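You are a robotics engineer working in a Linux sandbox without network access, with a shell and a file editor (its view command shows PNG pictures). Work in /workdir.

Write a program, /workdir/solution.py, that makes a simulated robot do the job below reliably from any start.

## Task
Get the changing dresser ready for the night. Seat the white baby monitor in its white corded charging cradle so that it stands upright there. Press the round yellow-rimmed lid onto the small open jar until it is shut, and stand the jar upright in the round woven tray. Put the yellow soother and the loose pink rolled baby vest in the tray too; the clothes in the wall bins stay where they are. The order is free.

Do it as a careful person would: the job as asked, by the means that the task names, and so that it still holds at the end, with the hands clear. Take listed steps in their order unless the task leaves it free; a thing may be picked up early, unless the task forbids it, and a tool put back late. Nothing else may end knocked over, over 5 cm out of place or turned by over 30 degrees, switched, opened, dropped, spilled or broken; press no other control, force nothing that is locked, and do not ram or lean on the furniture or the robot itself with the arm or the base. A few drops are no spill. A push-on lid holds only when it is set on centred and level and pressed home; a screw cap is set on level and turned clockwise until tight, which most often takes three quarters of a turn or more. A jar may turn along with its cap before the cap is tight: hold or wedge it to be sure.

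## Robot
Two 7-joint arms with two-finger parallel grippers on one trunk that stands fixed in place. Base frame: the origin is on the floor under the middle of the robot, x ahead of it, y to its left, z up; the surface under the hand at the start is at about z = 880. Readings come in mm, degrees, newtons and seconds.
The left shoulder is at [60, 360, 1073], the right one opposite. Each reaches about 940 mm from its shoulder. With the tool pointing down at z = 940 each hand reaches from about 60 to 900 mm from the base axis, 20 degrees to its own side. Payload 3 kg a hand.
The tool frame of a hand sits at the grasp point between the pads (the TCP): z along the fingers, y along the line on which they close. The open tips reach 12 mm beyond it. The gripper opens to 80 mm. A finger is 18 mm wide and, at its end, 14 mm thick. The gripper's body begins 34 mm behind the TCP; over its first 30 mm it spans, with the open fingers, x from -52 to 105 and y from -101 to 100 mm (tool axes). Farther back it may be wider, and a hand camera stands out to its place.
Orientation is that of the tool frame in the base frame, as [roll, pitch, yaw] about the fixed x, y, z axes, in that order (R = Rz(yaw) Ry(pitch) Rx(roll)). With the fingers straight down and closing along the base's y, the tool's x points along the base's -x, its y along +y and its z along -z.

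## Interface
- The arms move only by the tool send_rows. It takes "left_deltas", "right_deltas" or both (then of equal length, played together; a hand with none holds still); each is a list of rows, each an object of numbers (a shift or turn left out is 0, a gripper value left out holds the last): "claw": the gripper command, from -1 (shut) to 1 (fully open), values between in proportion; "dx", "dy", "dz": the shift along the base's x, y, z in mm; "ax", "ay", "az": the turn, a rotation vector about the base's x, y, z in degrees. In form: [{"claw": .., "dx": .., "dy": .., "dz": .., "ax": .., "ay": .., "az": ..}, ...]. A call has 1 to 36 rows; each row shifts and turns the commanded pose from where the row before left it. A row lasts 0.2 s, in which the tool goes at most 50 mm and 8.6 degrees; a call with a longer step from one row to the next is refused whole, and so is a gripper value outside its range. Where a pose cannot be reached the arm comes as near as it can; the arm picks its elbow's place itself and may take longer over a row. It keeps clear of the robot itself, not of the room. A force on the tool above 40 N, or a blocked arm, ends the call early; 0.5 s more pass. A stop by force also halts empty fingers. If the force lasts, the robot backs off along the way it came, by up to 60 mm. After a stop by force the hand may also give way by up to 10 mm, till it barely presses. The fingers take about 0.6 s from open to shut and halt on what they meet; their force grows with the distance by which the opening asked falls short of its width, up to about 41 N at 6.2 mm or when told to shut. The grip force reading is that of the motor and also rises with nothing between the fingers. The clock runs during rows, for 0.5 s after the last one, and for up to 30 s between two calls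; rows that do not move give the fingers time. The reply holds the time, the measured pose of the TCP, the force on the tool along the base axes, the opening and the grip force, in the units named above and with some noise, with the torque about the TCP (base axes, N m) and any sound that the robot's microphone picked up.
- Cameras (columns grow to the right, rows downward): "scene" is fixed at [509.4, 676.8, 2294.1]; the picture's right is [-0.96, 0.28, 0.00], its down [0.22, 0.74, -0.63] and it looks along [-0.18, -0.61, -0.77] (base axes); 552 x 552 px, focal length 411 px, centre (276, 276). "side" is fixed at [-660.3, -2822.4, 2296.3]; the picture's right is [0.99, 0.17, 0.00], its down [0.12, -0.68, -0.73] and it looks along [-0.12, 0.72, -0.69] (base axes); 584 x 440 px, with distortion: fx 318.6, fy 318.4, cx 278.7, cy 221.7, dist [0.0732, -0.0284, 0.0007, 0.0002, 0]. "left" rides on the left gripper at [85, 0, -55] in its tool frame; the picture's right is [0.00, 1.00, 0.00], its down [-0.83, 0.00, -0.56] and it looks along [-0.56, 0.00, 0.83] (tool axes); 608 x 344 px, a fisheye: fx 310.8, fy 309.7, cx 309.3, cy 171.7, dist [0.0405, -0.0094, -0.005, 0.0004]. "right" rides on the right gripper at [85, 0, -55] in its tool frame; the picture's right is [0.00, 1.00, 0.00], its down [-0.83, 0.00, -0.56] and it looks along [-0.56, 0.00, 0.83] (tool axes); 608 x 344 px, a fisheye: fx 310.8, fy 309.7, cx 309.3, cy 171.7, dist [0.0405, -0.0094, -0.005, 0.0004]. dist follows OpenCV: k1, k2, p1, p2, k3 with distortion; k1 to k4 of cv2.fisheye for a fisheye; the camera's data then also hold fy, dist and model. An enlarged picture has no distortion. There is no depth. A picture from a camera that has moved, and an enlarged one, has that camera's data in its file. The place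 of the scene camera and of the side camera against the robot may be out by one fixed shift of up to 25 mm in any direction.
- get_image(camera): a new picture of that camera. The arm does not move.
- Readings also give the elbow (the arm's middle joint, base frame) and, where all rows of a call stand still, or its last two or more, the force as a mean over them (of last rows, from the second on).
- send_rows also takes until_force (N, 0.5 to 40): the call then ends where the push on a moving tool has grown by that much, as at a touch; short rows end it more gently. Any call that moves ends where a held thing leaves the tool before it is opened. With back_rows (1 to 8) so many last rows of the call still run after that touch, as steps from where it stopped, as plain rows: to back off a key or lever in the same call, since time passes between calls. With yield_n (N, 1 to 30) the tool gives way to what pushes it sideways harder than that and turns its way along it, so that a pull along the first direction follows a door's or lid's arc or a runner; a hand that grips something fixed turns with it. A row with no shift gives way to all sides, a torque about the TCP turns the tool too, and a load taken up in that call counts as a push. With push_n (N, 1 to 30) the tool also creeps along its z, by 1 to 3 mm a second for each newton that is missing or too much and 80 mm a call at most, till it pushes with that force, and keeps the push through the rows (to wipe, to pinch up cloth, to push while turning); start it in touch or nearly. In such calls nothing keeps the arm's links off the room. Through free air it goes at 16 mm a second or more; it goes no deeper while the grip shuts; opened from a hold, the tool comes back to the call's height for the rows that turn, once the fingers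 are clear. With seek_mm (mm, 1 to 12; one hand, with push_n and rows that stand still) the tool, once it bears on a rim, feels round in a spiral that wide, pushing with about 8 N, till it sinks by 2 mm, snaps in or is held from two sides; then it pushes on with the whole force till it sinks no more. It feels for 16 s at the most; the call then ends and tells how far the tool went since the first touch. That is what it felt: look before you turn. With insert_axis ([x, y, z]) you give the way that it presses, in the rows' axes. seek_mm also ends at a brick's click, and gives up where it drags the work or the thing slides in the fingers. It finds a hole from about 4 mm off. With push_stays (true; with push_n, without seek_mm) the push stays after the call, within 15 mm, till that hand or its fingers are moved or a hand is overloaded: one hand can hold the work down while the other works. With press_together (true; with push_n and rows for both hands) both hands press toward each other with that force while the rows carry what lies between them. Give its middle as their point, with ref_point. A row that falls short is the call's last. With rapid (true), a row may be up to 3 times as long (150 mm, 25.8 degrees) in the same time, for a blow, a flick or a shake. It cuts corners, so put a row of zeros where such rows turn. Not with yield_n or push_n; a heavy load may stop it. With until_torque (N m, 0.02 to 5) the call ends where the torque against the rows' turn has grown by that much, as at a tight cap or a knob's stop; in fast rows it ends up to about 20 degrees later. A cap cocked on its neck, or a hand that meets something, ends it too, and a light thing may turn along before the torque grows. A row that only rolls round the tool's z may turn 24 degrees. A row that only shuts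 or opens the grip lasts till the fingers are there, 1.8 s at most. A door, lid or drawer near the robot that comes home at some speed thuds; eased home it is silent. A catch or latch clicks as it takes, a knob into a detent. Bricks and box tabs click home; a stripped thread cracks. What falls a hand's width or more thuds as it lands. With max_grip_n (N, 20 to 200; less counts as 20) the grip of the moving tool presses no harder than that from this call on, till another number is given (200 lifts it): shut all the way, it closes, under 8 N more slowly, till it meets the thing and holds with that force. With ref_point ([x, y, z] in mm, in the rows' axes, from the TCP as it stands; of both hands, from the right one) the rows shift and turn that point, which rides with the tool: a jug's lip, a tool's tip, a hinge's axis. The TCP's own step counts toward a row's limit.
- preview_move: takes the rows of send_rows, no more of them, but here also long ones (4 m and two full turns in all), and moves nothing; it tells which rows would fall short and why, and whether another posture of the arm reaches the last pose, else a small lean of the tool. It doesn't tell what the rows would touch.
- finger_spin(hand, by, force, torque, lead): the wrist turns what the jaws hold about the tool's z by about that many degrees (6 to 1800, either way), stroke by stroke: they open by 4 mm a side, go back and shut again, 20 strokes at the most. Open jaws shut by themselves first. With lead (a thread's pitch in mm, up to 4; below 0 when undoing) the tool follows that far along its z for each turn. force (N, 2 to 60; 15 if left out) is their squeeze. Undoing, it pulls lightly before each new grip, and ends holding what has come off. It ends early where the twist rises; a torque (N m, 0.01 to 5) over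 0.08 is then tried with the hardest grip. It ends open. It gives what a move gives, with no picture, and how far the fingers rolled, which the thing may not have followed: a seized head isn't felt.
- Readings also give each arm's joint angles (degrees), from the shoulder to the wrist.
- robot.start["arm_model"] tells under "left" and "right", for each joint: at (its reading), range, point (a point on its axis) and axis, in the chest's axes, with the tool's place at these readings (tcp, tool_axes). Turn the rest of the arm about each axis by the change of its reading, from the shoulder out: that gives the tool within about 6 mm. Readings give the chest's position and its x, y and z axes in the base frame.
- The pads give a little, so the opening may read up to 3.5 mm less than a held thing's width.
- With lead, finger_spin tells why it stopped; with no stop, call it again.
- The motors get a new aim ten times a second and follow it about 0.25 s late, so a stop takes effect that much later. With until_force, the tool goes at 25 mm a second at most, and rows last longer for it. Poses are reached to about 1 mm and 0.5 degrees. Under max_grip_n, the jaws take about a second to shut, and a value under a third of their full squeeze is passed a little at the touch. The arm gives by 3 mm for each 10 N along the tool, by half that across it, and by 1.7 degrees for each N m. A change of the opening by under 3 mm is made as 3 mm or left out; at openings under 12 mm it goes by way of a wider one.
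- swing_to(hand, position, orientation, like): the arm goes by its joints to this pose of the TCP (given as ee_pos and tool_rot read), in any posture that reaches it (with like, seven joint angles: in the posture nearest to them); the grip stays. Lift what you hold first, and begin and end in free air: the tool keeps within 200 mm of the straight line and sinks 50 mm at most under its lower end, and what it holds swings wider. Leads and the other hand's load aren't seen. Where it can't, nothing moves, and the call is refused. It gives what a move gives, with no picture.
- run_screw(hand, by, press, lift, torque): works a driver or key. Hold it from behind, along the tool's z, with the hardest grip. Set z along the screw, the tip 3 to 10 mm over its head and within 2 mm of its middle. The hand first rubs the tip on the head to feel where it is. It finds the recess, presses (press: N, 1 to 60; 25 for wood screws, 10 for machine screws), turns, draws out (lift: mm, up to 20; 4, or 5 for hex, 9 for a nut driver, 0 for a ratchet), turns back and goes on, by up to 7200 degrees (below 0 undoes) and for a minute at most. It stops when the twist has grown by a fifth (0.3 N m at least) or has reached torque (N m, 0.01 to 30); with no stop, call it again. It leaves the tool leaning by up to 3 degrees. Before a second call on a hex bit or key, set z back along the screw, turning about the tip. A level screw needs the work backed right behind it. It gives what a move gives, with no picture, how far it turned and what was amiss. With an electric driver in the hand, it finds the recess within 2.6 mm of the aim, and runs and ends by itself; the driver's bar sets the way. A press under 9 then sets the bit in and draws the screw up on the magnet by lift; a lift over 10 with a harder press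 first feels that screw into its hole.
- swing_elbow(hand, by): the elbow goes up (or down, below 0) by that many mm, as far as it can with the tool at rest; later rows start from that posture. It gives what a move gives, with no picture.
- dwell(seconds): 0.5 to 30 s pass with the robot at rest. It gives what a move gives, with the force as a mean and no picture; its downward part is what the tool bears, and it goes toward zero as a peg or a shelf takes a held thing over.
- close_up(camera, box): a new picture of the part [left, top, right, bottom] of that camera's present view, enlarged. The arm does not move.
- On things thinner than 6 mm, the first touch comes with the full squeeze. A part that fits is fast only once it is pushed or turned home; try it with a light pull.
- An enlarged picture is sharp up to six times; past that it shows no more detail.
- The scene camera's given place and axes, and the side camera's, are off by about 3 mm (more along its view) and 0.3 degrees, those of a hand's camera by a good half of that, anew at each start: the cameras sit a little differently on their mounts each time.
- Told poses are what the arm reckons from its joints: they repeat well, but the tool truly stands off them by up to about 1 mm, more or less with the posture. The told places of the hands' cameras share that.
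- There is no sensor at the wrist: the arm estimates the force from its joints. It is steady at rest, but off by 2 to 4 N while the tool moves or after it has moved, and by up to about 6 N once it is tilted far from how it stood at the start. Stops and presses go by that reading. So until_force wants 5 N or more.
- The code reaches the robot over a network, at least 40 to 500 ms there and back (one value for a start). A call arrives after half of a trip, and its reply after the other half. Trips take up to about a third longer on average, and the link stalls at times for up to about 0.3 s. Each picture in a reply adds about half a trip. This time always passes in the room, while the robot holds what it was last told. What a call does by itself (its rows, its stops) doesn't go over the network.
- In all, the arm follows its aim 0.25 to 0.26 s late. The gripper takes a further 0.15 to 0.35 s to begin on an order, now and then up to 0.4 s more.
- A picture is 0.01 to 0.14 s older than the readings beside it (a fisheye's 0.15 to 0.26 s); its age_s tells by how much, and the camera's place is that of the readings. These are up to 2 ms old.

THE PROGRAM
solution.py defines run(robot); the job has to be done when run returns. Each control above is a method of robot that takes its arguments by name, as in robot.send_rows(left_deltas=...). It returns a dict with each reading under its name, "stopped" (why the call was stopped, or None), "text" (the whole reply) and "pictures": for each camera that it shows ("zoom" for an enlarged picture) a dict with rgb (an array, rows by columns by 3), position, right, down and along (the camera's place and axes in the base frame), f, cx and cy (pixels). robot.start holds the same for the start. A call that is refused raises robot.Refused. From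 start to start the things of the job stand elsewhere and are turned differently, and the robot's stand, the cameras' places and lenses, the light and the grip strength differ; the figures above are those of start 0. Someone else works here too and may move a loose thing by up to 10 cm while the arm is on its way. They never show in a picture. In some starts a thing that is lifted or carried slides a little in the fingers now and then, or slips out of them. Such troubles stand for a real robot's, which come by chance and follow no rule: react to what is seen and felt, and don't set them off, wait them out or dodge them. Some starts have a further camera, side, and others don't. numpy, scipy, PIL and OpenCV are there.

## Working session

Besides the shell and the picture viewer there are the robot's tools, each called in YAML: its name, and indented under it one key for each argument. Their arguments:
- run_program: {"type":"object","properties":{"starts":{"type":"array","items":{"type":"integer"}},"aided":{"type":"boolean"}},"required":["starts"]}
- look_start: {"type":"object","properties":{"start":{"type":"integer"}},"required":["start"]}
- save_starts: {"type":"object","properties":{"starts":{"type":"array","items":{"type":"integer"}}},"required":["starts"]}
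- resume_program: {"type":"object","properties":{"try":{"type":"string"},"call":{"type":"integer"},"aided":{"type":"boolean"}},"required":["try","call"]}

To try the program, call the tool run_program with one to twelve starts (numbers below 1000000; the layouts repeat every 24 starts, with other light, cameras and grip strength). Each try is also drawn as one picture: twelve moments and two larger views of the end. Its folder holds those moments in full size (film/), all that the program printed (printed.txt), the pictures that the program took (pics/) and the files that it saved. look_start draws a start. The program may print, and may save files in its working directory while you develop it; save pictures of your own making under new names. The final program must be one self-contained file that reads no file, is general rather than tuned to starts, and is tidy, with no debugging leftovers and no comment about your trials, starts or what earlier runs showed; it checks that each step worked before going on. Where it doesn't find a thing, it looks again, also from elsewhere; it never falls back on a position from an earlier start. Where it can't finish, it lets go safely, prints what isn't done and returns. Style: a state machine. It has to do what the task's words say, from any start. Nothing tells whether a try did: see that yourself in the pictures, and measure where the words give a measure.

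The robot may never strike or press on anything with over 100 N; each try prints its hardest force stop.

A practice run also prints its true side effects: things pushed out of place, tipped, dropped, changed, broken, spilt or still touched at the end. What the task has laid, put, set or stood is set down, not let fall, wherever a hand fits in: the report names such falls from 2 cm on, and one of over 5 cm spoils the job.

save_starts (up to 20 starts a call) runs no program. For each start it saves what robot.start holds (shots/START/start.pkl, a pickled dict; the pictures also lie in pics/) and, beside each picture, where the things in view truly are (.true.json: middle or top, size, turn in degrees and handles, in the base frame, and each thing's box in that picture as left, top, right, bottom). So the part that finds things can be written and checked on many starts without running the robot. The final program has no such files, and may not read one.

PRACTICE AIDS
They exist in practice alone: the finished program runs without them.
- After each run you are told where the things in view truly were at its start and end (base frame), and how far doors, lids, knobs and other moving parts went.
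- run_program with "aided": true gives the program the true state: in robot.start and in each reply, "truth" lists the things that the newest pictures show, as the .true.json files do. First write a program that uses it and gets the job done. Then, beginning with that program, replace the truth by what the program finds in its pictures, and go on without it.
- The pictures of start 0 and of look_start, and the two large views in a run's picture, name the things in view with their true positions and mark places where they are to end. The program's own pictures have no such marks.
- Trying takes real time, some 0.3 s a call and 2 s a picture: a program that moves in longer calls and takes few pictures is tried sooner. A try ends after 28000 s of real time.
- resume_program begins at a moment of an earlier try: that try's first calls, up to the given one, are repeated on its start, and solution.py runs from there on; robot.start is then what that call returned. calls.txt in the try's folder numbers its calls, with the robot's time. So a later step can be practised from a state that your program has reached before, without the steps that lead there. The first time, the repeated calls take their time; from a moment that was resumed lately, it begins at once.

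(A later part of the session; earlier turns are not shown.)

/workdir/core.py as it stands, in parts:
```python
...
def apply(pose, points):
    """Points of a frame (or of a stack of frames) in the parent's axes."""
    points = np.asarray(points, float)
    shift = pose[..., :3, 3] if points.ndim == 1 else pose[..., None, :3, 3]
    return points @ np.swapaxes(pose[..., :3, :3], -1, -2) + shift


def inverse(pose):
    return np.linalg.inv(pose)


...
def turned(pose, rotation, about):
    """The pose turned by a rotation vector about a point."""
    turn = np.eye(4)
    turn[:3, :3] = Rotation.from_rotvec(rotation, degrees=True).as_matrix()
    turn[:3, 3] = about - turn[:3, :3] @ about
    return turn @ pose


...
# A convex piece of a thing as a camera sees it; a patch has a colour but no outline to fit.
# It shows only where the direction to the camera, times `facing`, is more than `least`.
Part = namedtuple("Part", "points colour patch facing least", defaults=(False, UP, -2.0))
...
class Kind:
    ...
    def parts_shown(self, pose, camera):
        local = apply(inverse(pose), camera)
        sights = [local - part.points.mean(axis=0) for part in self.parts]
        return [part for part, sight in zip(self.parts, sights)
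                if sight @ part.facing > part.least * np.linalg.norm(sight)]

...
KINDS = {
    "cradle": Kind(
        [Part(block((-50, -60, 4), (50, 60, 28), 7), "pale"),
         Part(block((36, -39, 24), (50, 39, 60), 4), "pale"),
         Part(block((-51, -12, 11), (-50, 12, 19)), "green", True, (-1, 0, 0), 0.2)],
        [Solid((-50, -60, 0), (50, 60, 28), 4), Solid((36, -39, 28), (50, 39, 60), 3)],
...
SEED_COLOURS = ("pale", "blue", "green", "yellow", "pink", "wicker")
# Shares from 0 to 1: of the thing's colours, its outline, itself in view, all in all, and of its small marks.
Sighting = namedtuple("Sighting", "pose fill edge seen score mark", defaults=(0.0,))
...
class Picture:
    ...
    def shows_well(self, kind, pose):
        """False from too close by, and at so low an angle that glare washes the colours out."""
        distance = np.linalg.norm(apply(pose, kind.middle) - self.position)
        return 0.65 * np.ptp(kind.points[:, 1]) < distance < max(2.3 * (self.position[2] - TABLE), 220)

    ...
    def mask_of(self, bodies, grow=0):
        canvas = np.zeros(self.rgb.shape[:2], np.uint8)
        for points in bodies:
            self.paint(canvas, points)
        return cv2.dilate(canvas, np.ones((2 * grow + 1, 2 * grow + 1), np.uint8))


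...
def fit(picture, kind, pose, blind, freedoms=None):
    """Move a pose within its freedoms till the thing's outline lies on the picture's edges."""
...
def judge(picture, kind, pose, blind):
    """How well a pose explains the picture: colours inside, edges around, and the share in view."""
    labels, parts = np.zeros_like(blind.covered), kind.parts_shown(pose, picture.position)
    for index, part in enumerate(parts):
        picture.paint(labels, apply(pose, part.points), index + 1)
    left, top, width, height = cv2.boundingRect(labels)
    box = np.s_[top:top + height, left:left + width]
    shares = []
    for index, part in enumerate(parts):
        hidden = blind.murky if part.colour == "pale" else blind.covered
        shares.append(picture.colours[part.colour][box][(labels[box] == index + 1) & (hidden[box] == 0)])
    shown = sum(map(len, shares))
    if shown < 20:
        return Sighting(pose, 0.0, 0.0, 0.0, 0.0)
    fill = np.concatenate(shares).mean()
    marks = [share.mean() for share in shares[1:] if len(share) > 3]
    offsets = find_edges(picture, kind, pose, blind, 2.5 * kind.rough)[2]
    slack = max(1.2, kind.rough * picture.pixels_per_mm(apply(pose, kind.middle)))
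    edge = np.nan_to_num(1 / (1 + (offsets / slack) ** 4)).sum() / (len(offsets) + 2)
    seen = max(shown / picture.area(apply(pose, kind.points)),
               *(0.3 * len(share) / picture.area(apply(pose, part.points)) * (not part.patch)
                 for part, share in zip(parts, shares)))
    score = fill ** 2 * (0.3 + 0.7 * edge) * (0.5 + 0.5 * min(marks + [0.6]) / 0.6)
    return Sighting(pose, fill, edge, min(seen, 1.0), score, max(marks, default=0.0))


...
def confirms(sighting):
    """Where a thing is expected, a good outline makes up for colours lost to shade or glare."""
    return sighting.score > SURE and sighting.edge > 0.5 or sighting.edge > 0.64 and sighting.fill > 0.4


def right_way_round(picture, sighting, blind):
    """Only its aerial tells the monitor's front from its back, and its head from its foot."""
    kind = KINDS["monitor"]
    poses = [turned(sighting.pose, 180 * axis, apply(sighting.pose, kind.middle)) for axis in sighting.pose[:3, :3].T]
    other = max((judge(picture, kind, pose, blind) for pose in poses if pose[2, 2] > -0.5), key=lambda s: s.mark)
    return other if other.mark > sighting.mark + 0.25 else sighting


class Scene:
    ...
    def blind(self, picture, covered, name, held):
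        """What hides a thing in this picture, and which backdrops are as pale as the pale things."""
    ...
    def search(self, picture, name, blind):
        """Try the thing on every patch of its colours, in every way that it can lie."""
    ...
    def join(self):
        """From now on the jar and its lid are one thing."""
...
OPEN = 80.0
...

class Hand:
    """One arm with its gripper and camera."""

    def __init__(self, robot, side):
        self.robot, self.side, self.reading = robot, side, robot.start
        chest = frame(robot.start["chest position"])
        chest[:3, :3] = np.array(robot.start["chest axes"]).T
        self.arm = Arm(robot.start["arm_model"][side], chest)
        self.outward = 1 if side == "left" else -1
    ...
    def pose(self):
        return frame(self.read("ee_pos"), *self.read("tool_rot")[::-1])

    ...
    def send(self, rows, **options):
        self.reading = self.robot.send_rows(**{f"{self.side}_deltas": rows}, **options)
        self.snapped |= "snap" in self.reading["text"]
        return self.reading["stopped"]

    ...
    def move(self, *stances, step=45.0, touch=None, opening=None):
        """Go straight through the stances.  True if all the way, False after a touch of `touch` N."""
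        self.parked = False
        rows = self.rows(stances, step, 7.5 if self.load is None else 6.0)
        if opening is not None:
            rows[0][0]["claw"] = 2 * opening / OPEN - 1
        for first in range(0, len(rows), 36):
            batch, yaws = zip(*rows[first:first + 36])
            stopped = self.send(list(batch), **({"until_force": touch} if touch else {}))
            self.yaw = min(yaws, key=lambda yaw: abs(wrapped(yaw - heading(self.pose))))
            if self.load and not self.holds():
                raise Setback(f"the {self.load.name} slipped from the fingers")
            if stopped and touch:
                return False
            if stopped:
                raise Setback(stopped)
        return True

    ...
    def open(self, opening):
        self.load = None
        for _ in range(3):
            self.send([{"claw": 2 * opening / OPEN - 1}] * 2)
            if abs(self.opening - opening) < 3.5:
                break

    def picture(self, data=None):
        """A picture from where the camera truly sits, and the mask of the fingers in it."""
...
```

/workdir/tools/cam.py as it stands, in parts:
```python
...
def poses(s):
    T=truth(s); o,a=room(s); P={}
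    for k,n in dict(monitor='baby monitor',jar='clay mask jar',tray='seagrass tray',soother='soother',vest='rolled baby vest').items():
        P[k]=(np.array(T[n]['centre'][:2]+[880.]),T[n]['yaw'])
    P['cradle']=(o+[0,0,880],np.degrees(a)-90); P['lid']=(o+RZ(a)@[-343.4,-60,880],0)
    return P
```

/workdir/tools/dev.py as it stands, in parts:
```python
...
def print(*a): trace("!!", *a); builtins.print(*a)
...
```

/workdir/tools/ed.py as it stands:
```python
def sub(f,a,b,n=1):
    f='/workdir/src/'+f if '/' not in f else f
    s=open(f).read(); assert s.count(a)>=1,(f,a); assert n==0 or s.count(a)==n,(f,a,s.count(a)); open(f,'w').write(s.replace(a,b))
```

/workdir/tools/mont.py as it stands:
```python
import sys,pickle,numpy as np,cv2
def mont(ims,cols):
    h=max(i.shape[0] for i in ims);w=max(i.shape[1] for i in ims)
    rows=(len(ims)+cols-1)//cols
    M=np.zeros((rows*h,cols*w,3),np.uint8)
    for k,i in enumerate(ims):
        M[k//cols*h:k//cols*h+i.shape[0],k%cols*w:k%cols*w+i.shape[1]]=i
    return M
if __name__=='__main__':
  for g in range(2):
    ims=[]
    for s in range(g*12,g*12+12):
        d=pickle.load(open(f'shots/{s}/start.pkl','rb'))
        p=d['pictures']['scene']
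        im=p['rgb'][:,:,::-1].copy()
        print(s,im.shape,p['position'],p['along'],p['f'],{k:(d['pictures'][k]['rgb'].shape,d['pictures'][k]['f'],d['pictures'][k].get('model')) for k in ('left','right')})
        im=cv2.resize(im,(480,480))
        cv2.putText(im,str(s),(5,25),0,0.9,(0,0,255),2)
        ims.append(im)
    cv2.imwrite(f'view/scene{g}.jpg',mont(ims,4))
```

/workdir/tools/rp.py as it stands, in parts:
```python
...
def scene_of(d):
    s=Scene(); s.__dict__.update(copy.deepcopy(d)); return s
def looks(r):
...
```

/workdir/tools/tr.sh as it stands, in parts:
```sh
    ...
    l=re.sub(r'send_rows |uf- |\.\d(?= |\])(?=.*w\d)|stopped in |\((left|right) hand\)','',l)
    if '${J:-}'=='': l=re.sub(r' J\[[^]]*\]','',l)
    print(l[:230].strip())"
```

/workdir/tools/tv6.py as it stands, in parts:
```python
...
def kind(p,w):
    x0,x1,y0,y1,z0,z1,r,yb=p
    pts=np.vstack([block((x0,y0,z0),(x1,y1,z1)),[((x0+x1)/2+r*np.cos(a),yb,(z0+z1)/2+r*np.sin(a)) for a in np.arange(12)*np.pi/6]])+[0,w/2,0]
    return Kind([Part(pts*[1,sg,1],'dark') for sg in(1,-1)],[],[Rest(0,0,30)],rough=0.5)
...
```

```bash
cd /workdir; f(){ grep -v "preview" | sed -E 's/ \| (cradle|tray|soothe|vest|jar|lid|monito|shut j) s[0-9.]+v[0-9.]+( e\[[^]]*\])?( \||$)/ |/g; s/ \| (cradle|tray|soothe|vest|jar|lid|monito|shut j) s[0-9.]+v[0-9.]+( e\[[^]]*\])?( \||$)/ |/g; s/send_rows //; s/ F\[[^]]*\]//' | cut -c1-190; }; echo == 76; sed -n '/HAND_OVER/,$p' runs/013_start76/trace.txt | f | head -75
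```

```text
== 76
HAND_OVER
  #18 t24 l n18 uf- [400.0 69.6 1180.2 -89.8 90.2] w70.2 g24.1 J[100 -79 -64 160 40 8 -102] 
  #20 t28 r n19 uf- [400.2 -70.1 1179.2 89.9 90.0] w80.0 g0.1 J[101 -83 -68 161 19 6 -87] 
  #21 t33 r n22 uf- [400.2 -0.6 1181.0 179.8 -90.0] w80.0 g0.1 J[118 -78 -64 151 59 -2 -30] 
  #22 t38 r n22 uf- [400.2 69.9 1182.8 179.8 -179.9] w80.0 g0.1 J[136 -83 -66 144 54 -16 -32] 
  #23 t40 r n1 uf- [400.2 70.0 1182.8 179.8 -135.0] w71.0 g23.9 J[136 -84 -66 144 54 -16 -32] 
  #24 t41 r n2 uf- [400.2 69.9 1182.8 179.8 -135.0] w71.0 g24.1 J[136 -84 -66 144 54 -16 -32] 
  #25 t42 l n2 uf- [399.7 69.3 1180.6 -89.8 90.1] w80.0 g0.0 J[100 -79 -64 160 40 8 -102] 
  #26 t48 r n22 uf- [400.1 -69.8 1179.7 179.8 -90.0] w71.0 g24.2 J[97 -73 -60 157 57 14 -24] 
  #27 t53 r n22 uf- [400.2 -70.3 1179.5 89.9 90.0] w71.0 g24.0 J[101 -83 -68 162 19 6 -86] 
  #29 t57 l n19 uf- [249.9 470.7 1229.8 0.2 -0.2] w80.0 g0.0 J[-15 -62 -8 142 -7 99 -20] 
  #31 t62 r n21 uf- [329.9 49.5 1200.5 20.3 0.1] w71.0 g23.7 J[22 -15 30 114 8 80 30] 
RECOVER
CARRY
  #33 t65 r n8 uf- [353.2 76.7 1112.0 53.7 -0.1] w71.0 g24.0 J[25 -6 30 119 3 67 -0] 
  #34 look r | *lid s0.86v0.9 tilt47 e[5.3 7.4 -14.4]T180 in[-5.0 -0.1 7.6] |
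!! CARRY: the lid can't be brought to its place
RECOVER
  #35 t75 r n36 uf7 [353.6 77.0 1022.4 53.7 -0.1] w71.0 g23.9 J[25 -0 31 127 0 54 2] 
  #36 t82 r n36 uf7 [353.3 76.7 931.3 53.7 -0.1] w71.0 g23.6 J[26 9 30 131 -7 41 7] 
  #37 t87 r n22 uf7 [353.5 77.4 892.1 53.7 -0.1] w71.0 g23.5 J[27 14 28 132 -11 36 10] stopped in row 19 (right hand): TOUCH
  #38 t88 r n2 uf- [353.5 77.4 892.1 53.7 -0.1] w80.0 g0.1 J[27 14 28 132 -11 36 10] 
  #39 t90 r n6 uf- [353.5 76.8 927.0 53.7 -0.1] w80.0 g0.1 J[26 10 30 131 -7 41 8] 
!! dropped by let_go lid
SURVEY
  #41 t93 r n12 uf- [273.7 -253.1 1220.2 -5.2 -7.8] w80.0 g0.1 J[12 -54 6 139 8 101 22] 
  #42 look r | jar s0.93v1.0 e[-0.3 0.2] | lid s0.92v1.0 @[351 76 885]y-0 tilt180 |
CHOOSE
  MOVE lid left cost 1.6 w71 [351 76 893 -75 -0] -> [479 125 893 -75 -0] STAGE cpu0.1
APPROACH
  #44 t96 r n7 uf- [250.6 -470.1 1230.2 -0.3 -0.2] w80.0 g0.1 J[7 -66 -18 141 -16 103 -4] 
  #46 t99 l n13 uf- [350.1 76.0 963.2 -75.1 -0.0] w80.0 g0.0 J[22 -16 24 152 10 43 -38] 
  #47 look l | lid s0.89v1.0 tilt180 e[1.1 0.0]T176 |
  #48 t102 l n10 uf8 [353.7 76.3 928.9 -75.1 0.1] w80.0 g0.0 J[20 -11 24 154 8 36 -36] 
  #49 look l | lid s0.80v1.0 tilt180 e[0.5 0.5]T176 |
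  #50 t105 l n10 uf8 [353.4 77.2 892.6 -75.1 0.1] w80.0 g0.0 J[20 -4 25 155 4 29 -34] 
  #51 look l | lid s0.78v1.0 tilt180 e[0.9 0.5]T176
GRASP
  #52 t107 l n1 uf- [353.4 77.2 892.7 -75.1 0.1] w71.0 g24.0 J[20 -4 25 155 4 29 -34] 
  #53 t108 l n2 uf- [353.4 77.2 892.7 -75.1 0.1] w71.0 g24.3 J[20 -4 25 155 4 29 -34] 
  #54 t110 l n4 uf- [353.1 77.4 907.7 -75.1 0.1] w71.0 g24.2 J[20 -7 25 154 6 32 -35] 
  #55 look l | *lid s0.97v1.0 tilt177 e[0.3 0.6 -1.5]T176 in[0.4 0.3 2.5]
HAND_OVER
  #57 t114 l n18 uf- [399.8 69.3 1179.4 -90.0 89.8] w71.0 g24.4 J[47 -32 -26 154 94 62 -128] 
  #59 t119 r n21 uf- [400.1 -70.3 1179.4 90.0 90.2] w80.0 g0.1 J[102 -88 -75 162 -8 6 -68] 
  #60 t124 r n22 uf- [400.2 -8.5 1179.9 179.8 56.3] w80.0 g0.0 J[116 -80 -67 156 34 -4 -9] 
  #61 t130 r n22 uf- [400.3 53.5 1179.7 179.7 56.3] w80.0 g0.0 J[130 -81 -70 150 32 -13 -10] 
  #62 t131 r n1 uf- [400.3 53.5 1179.5 179.7 56.3] w70.6 g24.3 J[130 -81 -70 150 32 -13 -10] 
  #63 t132 r n2 uf- [400.3 53.5 1179.5 179.7 56.3] w70.6 g24.8 J[130 -81 -70 150 32 -13 -10] 
  #64 t134 l n2 uf- [399.8 69.7 1179.4 -89.9 89.8] w80.0 g0.1 J[47 -32 -26 154 94 62 -128] 
  #65 t139 r n22 uf- [400.2 -70.0 1179.8 179.7 56.3] w70.6 g23.9 J[100 -80 -65 160 33 8 -7] 
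  #66 t144 r n22 uf- [400.1 -70.4 1179.8 90.2 89.9] w70.6 g23.8 J[102 -87 -75 162 -7 6 -68] 
  #68 t148 l n19 uf- [249.7 469.1 1230.3 0.2 0.1] w80.0 g0.1 J[-31 -61 0 142 0 99 -30] 
  #70 t154 r n22 uf- [329.8 49.5 1200.3 20.2 0.4] w70.6 g23.8 J[40 -14 15 114 3 79 34] 
RECOVER
CARRY
  #72 t156 r n8 uf- [353.3 77.0 1111.4 53.1 0.2] w70.6 g23.7 J[42 -6 14 119 2 66 2] 
  #73 look r | monito s0.88v1.0 @[458 -27 936]y56 e[0.4 -1.2] | *lid s0.88v1.0 e[-0.5 -0.3 -1.4]T4 in[0.6 0.4 16.6] |
  #74 t159 r n8 uf- [376.5 105.0 1024.3 87.2 0.1] w70.6 g23.9 J[42 5 14 119 -1 56 -30] 
  #75 look r | *lid s0.85v1.0 e[0.1 0.6 -1.9]T4 in[0.2 0.3 16.9] |
  #76 t161 r n8 uf- [399.4 131.8 935.4 119.9 -0.2] w70.6 g23.9 J[40 18 17 116 -8 46 -59] 
  #77 look r | *lid s0.79v1.0 e[-0.4 -0.1 -1.1]T4 in[0.7 0.4 16.2] |
  #78 t164 r n7 uf- [478.7 124.5 908.6 120.4 -0.2] w70.6 g24.0 J[38 27 12 106 -8 47 -66] 
  #79 look r | *lid s0.80v1.0 e[0.1 -0.7 -0.6]T4 in[1.0 0.2 16.0]
  #81 t166 r n6 uf- [479.6 126.4 911.2 100.4 -1.4] w70.6 g23.7 J[41 28 9 105 -7 49 -47] 
  #82 look r | *lid s0.86v1.0 e[-0.4 -1.1 -0.8]T3 in[1.0 0.2 16.8]
SET_DOWN
  #83 t168 r n20 uf6 [479.6 126.4 897.2 100.4 -1.4] w70.6 g23.7 J[41 29 9 105 -7 48 -46] stopped in row 8 (right hand): TOUCH
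RELEASE
  #84 t170 r n2 uf- [479.6 126.4 897.2 100.4 -1.4] w80.0 g0.1 J[41 29 9 105 -7 48 -46] 
  #85 t172 r n7 uf- [479.1 127.9 967.9 100.4 -1.4] w80.0 g0.2 J[41 23 10 103 -6 55 -47] 
  #86 look r |
SURVEY
  #88 t176 r n17 uf- [274.5 -253.2 1219.4 -5.2 -8.1] w80.0 g0.1 J[22 -52 1 139 4 101 28] 
  #89 look r | jar s0.94v1.0 e[-0.3 0.2] |
```

```bash
cd /workdir; cat > tools/f.sh <<'E'
#!/bin/bash
# f.sh THING : filter a trace on stdin, keeping only this thing in the looks
python3 -c "
import sys,re
for l in sys.stdin:
    l=l.rstrip()
    if 'preview' in l: continue
    if ' look ' in l:
        p=l.split(' | '); l=' | '.join([p[0]]+[x for x in p[1:] if re.search(sys.argv[1],x) or 'LOST' in x])
    l=re.sub(r' F\[[^]]*\]| uf-|send_rows |stopped in row|\(\w+ hand\): ','',l)
    if len(sys.argv)<3: l=re.sub(r' J\[[^]]*\]','',l)
    print(l[:200])
" "$@"
E
chmod +x tools/f.sh; echo == 74; sed -n '/SABOT/,$p' runs/013_start74/trace.txt | tools/f.sh monito | head -90
```

```text
== 74
!! SABOTAGE monitor [443 172 965 -136 -55] [486 -56 928 -96 35]
APPROACH
  #7 t11 l n21 [400.9 133.1 1005.2 -136.0 -55.2] w68.0 g0.0
  #8 look l | monito s0.86v0.9 e[0.1 0.4]
  #9 t14 l n10 uf8 [421.3 153.9 985.5 -137.0 -55.1] w68.0 g0.2
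  #10 look l | monito s0.74v1.0 e[0.4 0.5]
  #11 t17 l n10 uf8 [443.5 173.5 964.6 -137.0 -55.1] w68.0 g0.0
  #12 look l | monito s0.76v0.9 e[-0.0 0.5]
GRASP
  #13 t19 l n1 [443.5 173.5 964.7 -137.0 -55.2] w33.8 g21.0
  #14 t20 l n2 [443.5 173.5 964.7 -137.0 -55.1] w33.8 g20.8
  #15 t22 l n4 [443.8 173.8 979.3 -136.9 -55.1] w33.8 g21.7
  #16 look l | *monito s0.81v0.7 e[-0.2 0.3 1.9] in[-60.7 -0.1 58.9]
CARRY
  #18 t25 l n6 [452.6 126.5 976.5 -129.1 -37.1] w33.8 g20.6
  #19 look l | *monito s0.77v0.8 tilt19 e[0.3 0.4 1.7]T18 in[-61.0 -0.0 58.0]
  #20 t28 l n6 [460.7 80.0 976.3 -120.9 -18.9] w33.8 g21.0
  #21 look l | *monito s0.68v0.7 e[4.2 8.6 -5.1]T35 in[-24.5 -0.3 92.1]
  #22 t31 l n6 [460.2 81.0 989.0 -120.8 -19.0] w33.8 g20.7
  #23 look l | *monito s0.73v0.7 e[4.8 8.0 -6.3]T35 in[-24.7 0.1 93.1]
!! CARRY: the monitor can't be brought to its place
RECOVER
  #24 t34 l n19 uf7 [460.3 81.0 976.5 -120.8 -19.0] w33.8 g21.4  8 TOUCH
  #25 t36 l n2 [460.2 81.0 976.5 -120.8 -19.0] w68.0 g0.0
  #26 t38 l n6 [454.1 71.6 1009.8 -120.8 -18.9] w68.0 g0.1
!! dropped by let_go monitor
SURVEY
  #28 t43 l n21 [334.3 104.2 1220.1 -6.4 -7.9] w79.9 g0.0
  #29 look l | monito s0.93v0.9 @[480 117 913]y150 tilt90 e[-0.9 -0.1]T90
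CHOOSE
  MOVE monitor left cost 2.6 w34 [501 152 921 60 -60] -> [483 -77 976 -96 30] STAGE cpu0.2
APPROACH
  #31 t47 l n14 [531.4 203.2 956.2 59.9 -60.2] w68.0 g0.0
  #32 look l | monito s0.80v1.0 tilt90 e[0.7 0.5]T90
  #33 t50 l n9 uf8 [517.9 178.7 938.2 59.3 -60.0] w68.0 g0.0
  #34 look l | monito s0.80v0.9 tilt90 e[0.9 1.1]T90
  #35 t53 l n9 uf8 [502.0 152.0 921.3 59.3 -60.2] w68.0 g0.0
  #36 look l | monito s0.87v0.9 @[474 105 913]y149 tilt90 e[0.9 0.8]T90
!! APPROACH: the monitor has moved
RECOVER
  #37 t54 l n2 [502.1 152.1 921.3 59.4 -60.2] w68.0 g0.0
  #38 t56 l n6 [518.1 178.7 938.2 58.8 -60.1] w68.0 g0.1
SURVEY
  #40 t61 l n19 [334.3 101.8 1219.4 -5.9 -7.9] w79.9 g0.2
  #41 look l | monito s0.94v1.0 tilt90 e[0.9 0.8]T90
CHOOSE
  MOVE monitor left cost 2.6 w34 [495 139 921 59 -50] -> [483 -78 976 -96 40] STAGE cpu0.1
APPROACH
  #43 t65 l n13 [522.3 185.4 966.8 59.0 -49.9] w68.0 g0.0
  #44 look l | monito s0.85v1.0 tilt90 e[1.3 1.1]T90
  #45 t68 l n10 uf8 [508.7 162.4 943.4 59.0 -49.9] w68.0 g0.0
  #46 look l | monito s0.97v0.9 tilt90 e[1.4 1.5]T90
  #47 t71 l n9 uf8 [498.7 143.8 927.0 58.9 -49.9] w68.0 g0.1  8 TOUCH
!! APPROACH: the fingers met something on the way to the monitor
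RECOVER
  #48 t72 l n2 [498.9 143.9 927.1 58.9 -49.9] w68.0 g0.1
  #49 t74 l n6 [513.0 167.0 949.6 59.0 -49.9] w68.0 g0.1
SURVEY
  #51 t78 l n18 [333.8 101.1 1220.1 -6.0 -8.1] w79.9 g0.1
  #52 look l | monito s0.93v1.0 tilt90 e[4.4 7.5]T90
CHOOSE
  MOVE monitor left cost 5.1 w34 [495 140 921 59 -50] -> [482 -75 976 -96 40] STAGE cpu0.1
APPROACH
  #54 t82 l n13 [523.2 185.6 965.7 59.2 -49.8] w68.0 g0.0
  #55 look l | monito s0.81v0.9 tilt90 e[1.4 1.7]T90
  #56 t85 l n11 uf8 [505.8 156.9 943.2 58.6 -50.2] w68.0 g0.0
  #57 look l | monito s0.97v0.9 tilt90 e[1.4 2.2]T90
  #58 t88 l n9 uf8 [495.7 140.0 926.9 58.9 -49.7] w68.0 g0.2  7 TOUCH
!! APPROACH: the fingers met something on the way to the monitor
RECOVER
  #59 t89 l n2 [495.8 140.0 927.0 58.9 -49.7] w68.0 g0.1
  #60 t90 l n6 [509.6 162.8 949.8 59.0 -49.9] w68.0 g0.0
SURVEY
  #62 t95 l n18 [334.6 101.4 1220.1 -6.1 -7.9] w79.9 g0.1
  #63 look l | monito s0.94v1.0 tilt90 e[2.4 4.2]T90
CHOOSE
  MOVE monitor left cost 7.6 w34 [492 135 921 59 -60] -> [483 -77 976 -96 30] STAGE cpu0.2
APPROACH
  #65 t99 l n14 [524.7 187.2 955.5 59.0 -60.1] w68.0 g0.0
  #66 look l | monito s0.77v1.0 tilt90 e[0.4 0.3]T90
  #67 t102 l n10 uf8 [505.4 156.8 939.5 58.8 -60.0] w68.0 g0.0
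  #68 look l | monito s0.81v0.9 tilt90 e[0.9 0.9]T90
  #69 t105 l n9 uf8 [490.7 130.8 921.1 58.9 -60.1] w68.0 g0.0
  #70 look l | monito s0.86v0.9 @[462 84 913]y149 tilt90 e[0.6 0.5]T90
!! APPROACH: the monitor has moved
RECOVER
  #71 t106 l n2 [490.9 130.9 921.2 58.9 -60.1] w68.0 g0.2
  #72 t108 l n6 [506.1 157.2 938.4 58.8 -59.9] w68.0 g0.2
SURVEY
  #74 t113 l n19 [333.9 102.0 1219.8 -5.8 -8.2] w79.9 g0.1
```

```bash
cd /workdir/tools; OMP_NUM_THREADS=1 timeout 100 python3 rp.py 13.74 29 32 34 36 21 23 -z monitor 1.6
```

```text
(no output)
```

View /workdir/view/a.jpg

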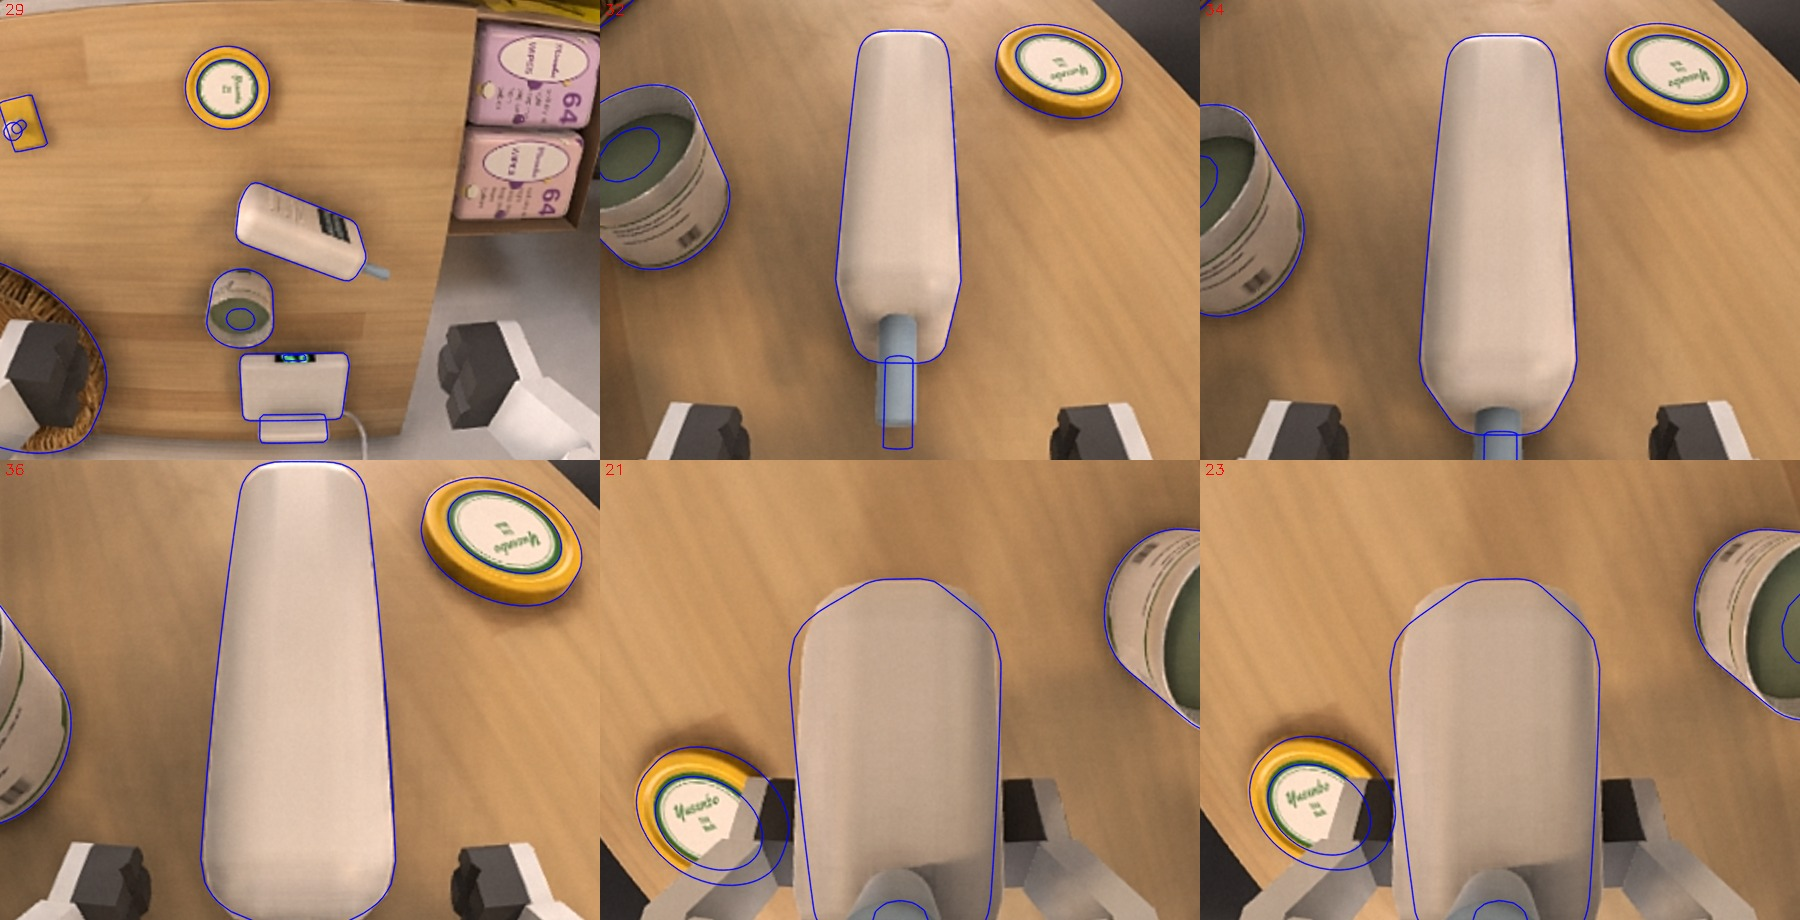

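```bash
cd /workdir; cat > /tmp/e3.py <<'E'
import sys; sys.path.insert(0,'/workdir/tools')
from ed import sub
sub('b_things.py','''# It shows only where the direction to the camera, times `facing`, is more than `least`.''','''# It is in front where the direction to the camera, times `facing`, is more than `least`, else behind.''')
sub('b_things.py','''        local = apply(inverse(pose), camera)
        sights = [local - part.points.mean(axis=0) for part in self.parts]
        return [part for part, sight in zip(self.parts, sights)
                if sight @ part.facing > part.least * np.linalg.norm(sight)]''','''        """The parts that a camera may see, from back to front."""
        behind, in_front = [], []
        for part in self.parts:
            sight = apply(inverse(pose), camera) - part.points.mean(axis=0)
            if sight @ part.facing > part.least * np.linalg.norm(sight):
                in_front.append(part)
            elif not part.patch:
                behind.append(part)
        return behind + in_front''')
sub('c_vision.py','''    marks = [share.mean() for share in shares[1:] if len(share) > 3]''','''    marks = [share for part, share in zip(parts, shares) if part is not kind.parts[0] and len(share) > 3]''')
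sub('c_vision.py','''(0.5 + 0.5 * min(marks + [0.6]) / 0.6)
    return Sighting(pose, fill, edge, min(seen, 1.0), score, max(marks, default=0.0))''','''(0.5 + 0.5 * min([mark.mean() for mark in marks] + [0.6]) / 0.6)
    return Sighting(pose, fill, edge, min(seen, 1.0), score, sum(mark.sum() * mark.mean() for mark in marks))''')
sub('c_vision.py','''# Shares from 0 to 1: of the thing's colours, its outline, itself in view, all in all, and of its small marks.''','''# Shares from 0 to 1 of a thing's colours, of its outline, of it in view and all in all; pixels of its small marks.''')
sub('e_scene.py','''other.mark > sighting.mark + 0.25''','''other.mark > 1.3 * sighting.mark + 10''')
sub('f_hand.py','''            self.send([{"claw": 2 * opening / OPEN - 1}] * 2)''','''            self.send([{"claw": claw_for(opening)}] * 2)''')
sub('f_hand.py','''rows[0][0]["claw"] = 2 * opening / OPEN - 1''','''rows[0][0]["claw"] = claw_for(opening)''')
sub('f_hand.py','''class Hand:''','''def claw_for(opening):
    return min(2 * opening / OPEN - 1, 1.0)


class Hand:''')
E
python3 /tmp/e3.py; tools/build.sh; cd tools; cat > mk.py <<'E'
from rp import *
import core
# for every look in which the standing/lying monitor is tracked: marks of the four ways round
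for run in sys.argv[1:]:
    out=[]
    for e in looks(run):
        sc=scene_of(e['after'])
        if 'monitor' in sc.lost or 'monitor' not in sc.poses or (e['load_after'] and e['load_after'].name=='monitor'): continue
        p,cov=picture(e); k=KINDS['monitor']; P=sc.poses['monitor']
        if e['load_after']: n=e['load_after'].name; cov|=p.mask_of([apply(sc.poses[n],q.points) for q in KINDS[n].parts],grow=4)
        b=sc.blind(p,cov,'monitor',None); s=judge(p,k,P,b)
        if s.seen<.2 or not p.shows_well(k,P): continue
        s=fit(p,k,P,b)
        if not confirms(s): out.append(f"{e['n']}:X{s.score:.2f}"); continue
        o=[judge(p,k,Q,b).mark for Q in [turned(s.pose,180*a,apply(s.pose,k.middle)) for a in s.pose[:3,:3].T] if Q[2,2]>-.5]
        out.append(f"{e['n']}:{s.mark:.0f}/{max(o):.0f}"+('!!' if max(o)>1.3*s.mark+10 else ''))
    print(run,' '.join(out[:22]))
E
OMP_NUM_THREADS=1 timeout 500 python3 mk.py 13.74 13.73 13.75 13.84 10.18 10.23 10.36 10.8 10.34 10.17 10.48 10.49 10.50 10.51
```

```text
13.74 0:402/0 5:121/0 8:1066/7 10:1076/0 12:683/0 29:0/28!! 32:555/1209!! 34:1418/1970!! 36:850/1030 41:0/35!! 44:894/1061 46:1168/1722!! 52:0/33!! 55:791/1056!! 57:1198/1771!! 63:0/30!! 66:425/1064!! 68:1448/1956!! 70:835/1102!! 75:0/36!! 78:927/1060 80:1134/1645!!
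13.73 0:80/0 0:79/0 8:876/0 10:1130/0 12:0/0 31:949/0 34:23/0 38:897/0 40:1249/0 42:50/0 59:795/5 62:2/0 69:740/215 71:953/532 73:0/0 118:454/168 129:96/0
13.75 0:85/0 5:136/0 8:377/230 10:621/345 12:0/0 35:580/358 38:36/0 41:585/359 43:766/430 45:0/0 60:719/451 63:65/0 66:647/254 68:1041/614 70:0/0 91:690/259 103:101/1
13.84 0:129/0 0:78/0 5:47/0 8:804/0 10:923/0 12:0/0 29:853/0 32:0/19!! 36:815/0
10.18 0:92/0 0:10/0 5:70/0 8:687/284 10:857/495 12:0/0 38:775/326 179:86/1
10.23 0:139/0 5:104/0 40:109/0 71:127/0 74:825/384 76:1073/631 78:0/0 106:655/228 184:90/0
10.36 0:99/0 0:115/0 5:56/0 30:0/0 33:47/0 70:91/0 102:97/0 118:0/0 124:0/0 139:99/0 144:676/273 146:798/450 148:0/0 172:733/264 183:89/0
10.8 0:111/0 0:75/0 5:51/0 8:652/308 10:985/614 12:0/0 32:779/350 199:81/1
10.34 0:183/0 5:66/0 33:62/0 38:0/0 40:0/0 51:0/0 53:0/0 69:159/0 88:161/0 131:156/0 149:0/0 155:0/0 158:165/0 191:156/0 196:447/188 198:776/476 200:0/0 205:53/0 210:864/0 212:917/0 214:0/0 246:913/0
10.17 0:158/0 0:99/0 5:0/0 35:96/0 64:95/0 85:0/0 118:0/0 148:0/0 154:0/0 184:90/0 188:612/0 190:1441/0 192:5478/0 207:658/0 210:139/0 216:920/0 218:1171/0 220:0/0 230:54/0 233:943/0 235:1225/0 237:0/0
10.48 0:120/0 0:110/0 5:67/0 36:74/0 66:87/0 96:96/0 116:0/0 132:60/0 135:813/196 137:1158/620 139:0/0 156:650/153 159:101/0 163:909/0 165:1140/0 167:0/0 194:947/0 206:107/1
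10.49 0:64/0 0:67/0 23:0/0 26:0/0 31:0/0 65:66/0 96:62/0 100:0/0 111:0/0 117:11/0 128:63/0 133:900/0 135:1212/0 137:0/0 152:57/0 157:887/0 159:1175/0 161:0/0 182:562/0 185:99/0 189:706/311 191:993/586
10.50 0:107/0 5:117/0 21:0/0 37:113/0 68:0/0 77:0/0 106:0/0 109:0/0 111:0/0 133:0/0 138:471/224 140:690/404 142:0/0 168:700/303 179:98/0
10.51 5:139/0 8:512/244 10:702/395 12:0/0 34:762/300 171:104/1
```

```bash
cd /workdir; echo == 78; sed -n '/dropped shut/,$p' runs/013_start78/trace.txt | tools/f.sh "shut" | head -14; echo == 79;  sed -n '/SABOT/,$p' runs/013_start79/trace.txt | tools/f.sh "shut" | sed -n '12,36p'; echo == 84; sed -n '/dropped mon/,$p' runs/013_start84/trace.txt | tools/f.sh "monito" | head -14; echo == 82;  sed -n '/dropped jar/,$p' runs/013_start82/trace.txt | tools/f.sh "jar" | grep -v "^  #[0-9]* t" | head -24;  echo == 95; sed -n '/SABOT/,$p' runs/013_start95/trace.txt | tools/f.sh "jar" | head -12; grep -B3 -A3 "no clear way" runs/013_start77/trace.txt | tools/f.sh lid j
```

```text
== 78
!! dropped shut jar
SURVEY
  #83 t110 r n16 [287.4 -291.7 1221.0 -4.4 -7.8] w80.2 g0.0
  #84 look r | shut j s0.18v1.0 LOST
  #85 t112 swing_elb r n0 [287.8 -291.2 1221.2 -4.4 -7.9] w80.2 g0.1
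  #87 t114 r n7 [250.0 -470.4 1229.4 -0.4 -0.0] w80.2 g0.1
  #89 t117 l n11 [318.5 107.3 1220.3 -4.7 -8.1] w80.2 g0.1
  #90 look l | shut j s0.69v1.0 tilt90 e[-2.7 -0.2]T84
CHOOSE
  MOVE shut jar right cost 3.8 w71 [439 53 915 82 -48] -> [433 39 927 82 42] STAGE cpu0.1
APPROACH
  #92 t121 l n11 [249.6 470.1 1229.8 0.1 -0.1] w80.2 g0.1
  #94 t125 r n17 [446.2 105.0 960.7 82.0 -47.8] w80.2 g0.0
  #95 look r | shut j s0.46v1.0 tilt90 e[0.3 1.0]T84
== 79
  #79 t107 r n4 [305.6 232.3 942.1 104.6 41.6] w71.4 g27.1
  #80 look r | *shut j s0.65v0.3 tilt12 e[2.1 -6.6 8.7] in[27.1 0.1 29.5]
CARRY
!! CARRY: the shut jar can't be brought to its place
RECOVER
  #81 t111 r n21 uf7 [306.3 232.0 927.3 104.7 41.7] w71.4 g27.1  9 TOUCH
  #82 t112 r n2 [306.3 232.0 927.3 104.7 41.7] w80.0 g0.0
  #83 t114 r n6 [312.1 210.0 953.4 104.7 41.7] w80.0 g0.0
!! dropped by let_go shut jar
SURVEY
  #85 t119 r n18 [286.2 -297.8 1220.5 -1.3 -7.9] w80.0 g0.1
  #86 look r | shut j s0.39v0.3 LOST
  #88 t121 r n6 [250.0 -469.4 1230.0 -0.0 -0.3] w80.0 g0.1
  #90 t124 l n11 [296.6 103.1 1220.2 -1.5 -8.1] w80.0 g0.0
  #91 look l | shut j s0.80v1.0 @[304 232 904]y-0 e[-0.9 -1.0]
CHOOSE
  MOVE vest right cost 4.7 w48 [264 -285 904 174 30] -> [628 -345 910 54 30]  cpu0.5
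APPROACH
  #93 t129 l n11 [249.8 470.1 1229.8 0.4 -0.0] w80.0 g0.1
  #95 t135 r n26 [297.8 -289.0 963.6 174.7 30.2] w80.0 g0.0
  #96 look r
  #97 t137 r n9 uf8 [282.7 -287.5 934.8 173.6 29.8] w80.0 g0.1
  #98 look r
  #99 t140 r n10 uf8 [264.4 -285.0 903.5 173.7 30.3] w80.0 g0.0
  #100 look r
== 84
!! dropped monitor
SURVEY
  #31 t40 l n15 [349.7 138.5 1221.0 0.4 -7.7] w80.1 g0.1
  #32 look l | monito s0.90v0.9 tilt90 e[-1.3 -1.4]T90
  #33 t42 swing_elb l n0 [350.2 138.5 1220.6 0.4 -7.8] w80.1 g0.0
CHOOSE
  MOVE monitor left cost 6.6 w66 [519 -21 897 -86 -45] -> [519 23 977 -119 45] STAGE cpu0.2
APPROACH
  #35 t46 l n15 [523.1 -71.1 946.3 -86.2 -45.2] w80.1 g0.1
  #36 look l | monito s0.35v0.9 tilt90 e[0.3 -1.6]T90
!! APPROACH: the monitor has moved
RECOVER
  #37 REFUSED 1.0025 is not a number from -1 to 1
!! RECOVER: 1.0025 is not a number from -1 to 1
== 82
!! dropped jar
SURVEY
  #32 look r | jar s0.93v1.0 tilt90 e[-1.8 -0.4]T89
CHOOSE
  MOVE jar right cost 5.7 w63 [373 8 912 88 -45] -> [370 -4 918 168 45] STAGE cpu0.2
APPROACH
  #36 look r | jar s0.94v1.0 tilt90 e[-0.5 -0.2]T89
  #38 look r | jar s0.97v1.0 tilt90 e[-0.6 -0.2]T89
  #40 look r | jar s0.97v0.9 tilt90 e[-0.6 0.0]T89
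GRASP
  #44 look r | *jar s0.98v0.8 tilt89 e[-0.9 -0.0 -0.3]T88 in[23.9 0.4 29.2]
CARRY
  #47 look r | *jar s0.97v0.8 tilt67 e[-0.5 0.5 -0.1]T66 in[23.7 0.6 29.3]
  #49 look r | *jar s0.96v0.5 tilt44 e[0.1 0.1 -0.4]T44 in[23.4 0.9 29.7]
  #51 look r | *jar s0.85v0.4 tilt21 e[-1.1 -0.3 -0.9]T21 in[22.6 0.5 29.6]
  #53 look r | *jar s0.67v0.1 e[0.1 -0.0 -0.2]T1 in[22.6 0.5 29.6]
SET_DOWN
RELEASE
  #57 look r | jar s0.58v0.6 e[-1.2 0.5] | lid s0.36v1.0 LOST
SURVEY
  #60 look r | jar s0.88v1.0 e[-1.2 -1.2]
CHOOSE
  MOVE monitor left cost 6.1 w34 [402 -162 976 -183 30] -> [646 236 1004 -84 30]  cpu0.2
APPROACH
== 95
!! SABOTAGE jar [488 383 918 105 45] [529 81 912 105 -45]
APPROACH
  #7 t12 l n8 [250.2 469.8 1230.2 0.2 -0.1] w79.9 g0.0
  #9 t18 r n26 [501.6 336.2 967.1 104.8 45.0] w79.9 g0.1
  #10 look r | jar s0.30v0.3 e[-21.8 92.7]
!! APPROACH: the jar isn't where it was
RECOVER
  #11 t20 r n2 [501.6 336.2 967.3 104.8 45.0] w79.9 g0.1
  #12 t22 r n6 [508.1 311.8 991.5 104.8 45.0] w79.9 g0.1
!! dropped by let_go jar
SURVEY
  #14 t27 r n17 [342.9 -187.5 1219.7 7.4 -7.9] w79.9 g0.0
  #39 t89 r n6 [355.7 50.5 927.0 20.1 0.1] w80.0 g0.1 J[23 6 31 136 -5 39 38]
!! dropped by let_go lid
SURVEY
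!! SURVEY: there is no clear way
  #41 t93 r n16 [250.2 -470.7 1229.5 -0.0 -0.1] w80.0 g0.0 J[3 -65 -16 142 -14 102 -7]
  #43 t96 l n10 [381.0 168.6 1220.0 -5.4 -8.1] w80.0 g0.1 J[15 -29 11 124 8 93 18]
  #44 look l | lid s0.93v1.0 @[353 52 885]y-0 tilt180 e[-2.6 0.6]T180
```

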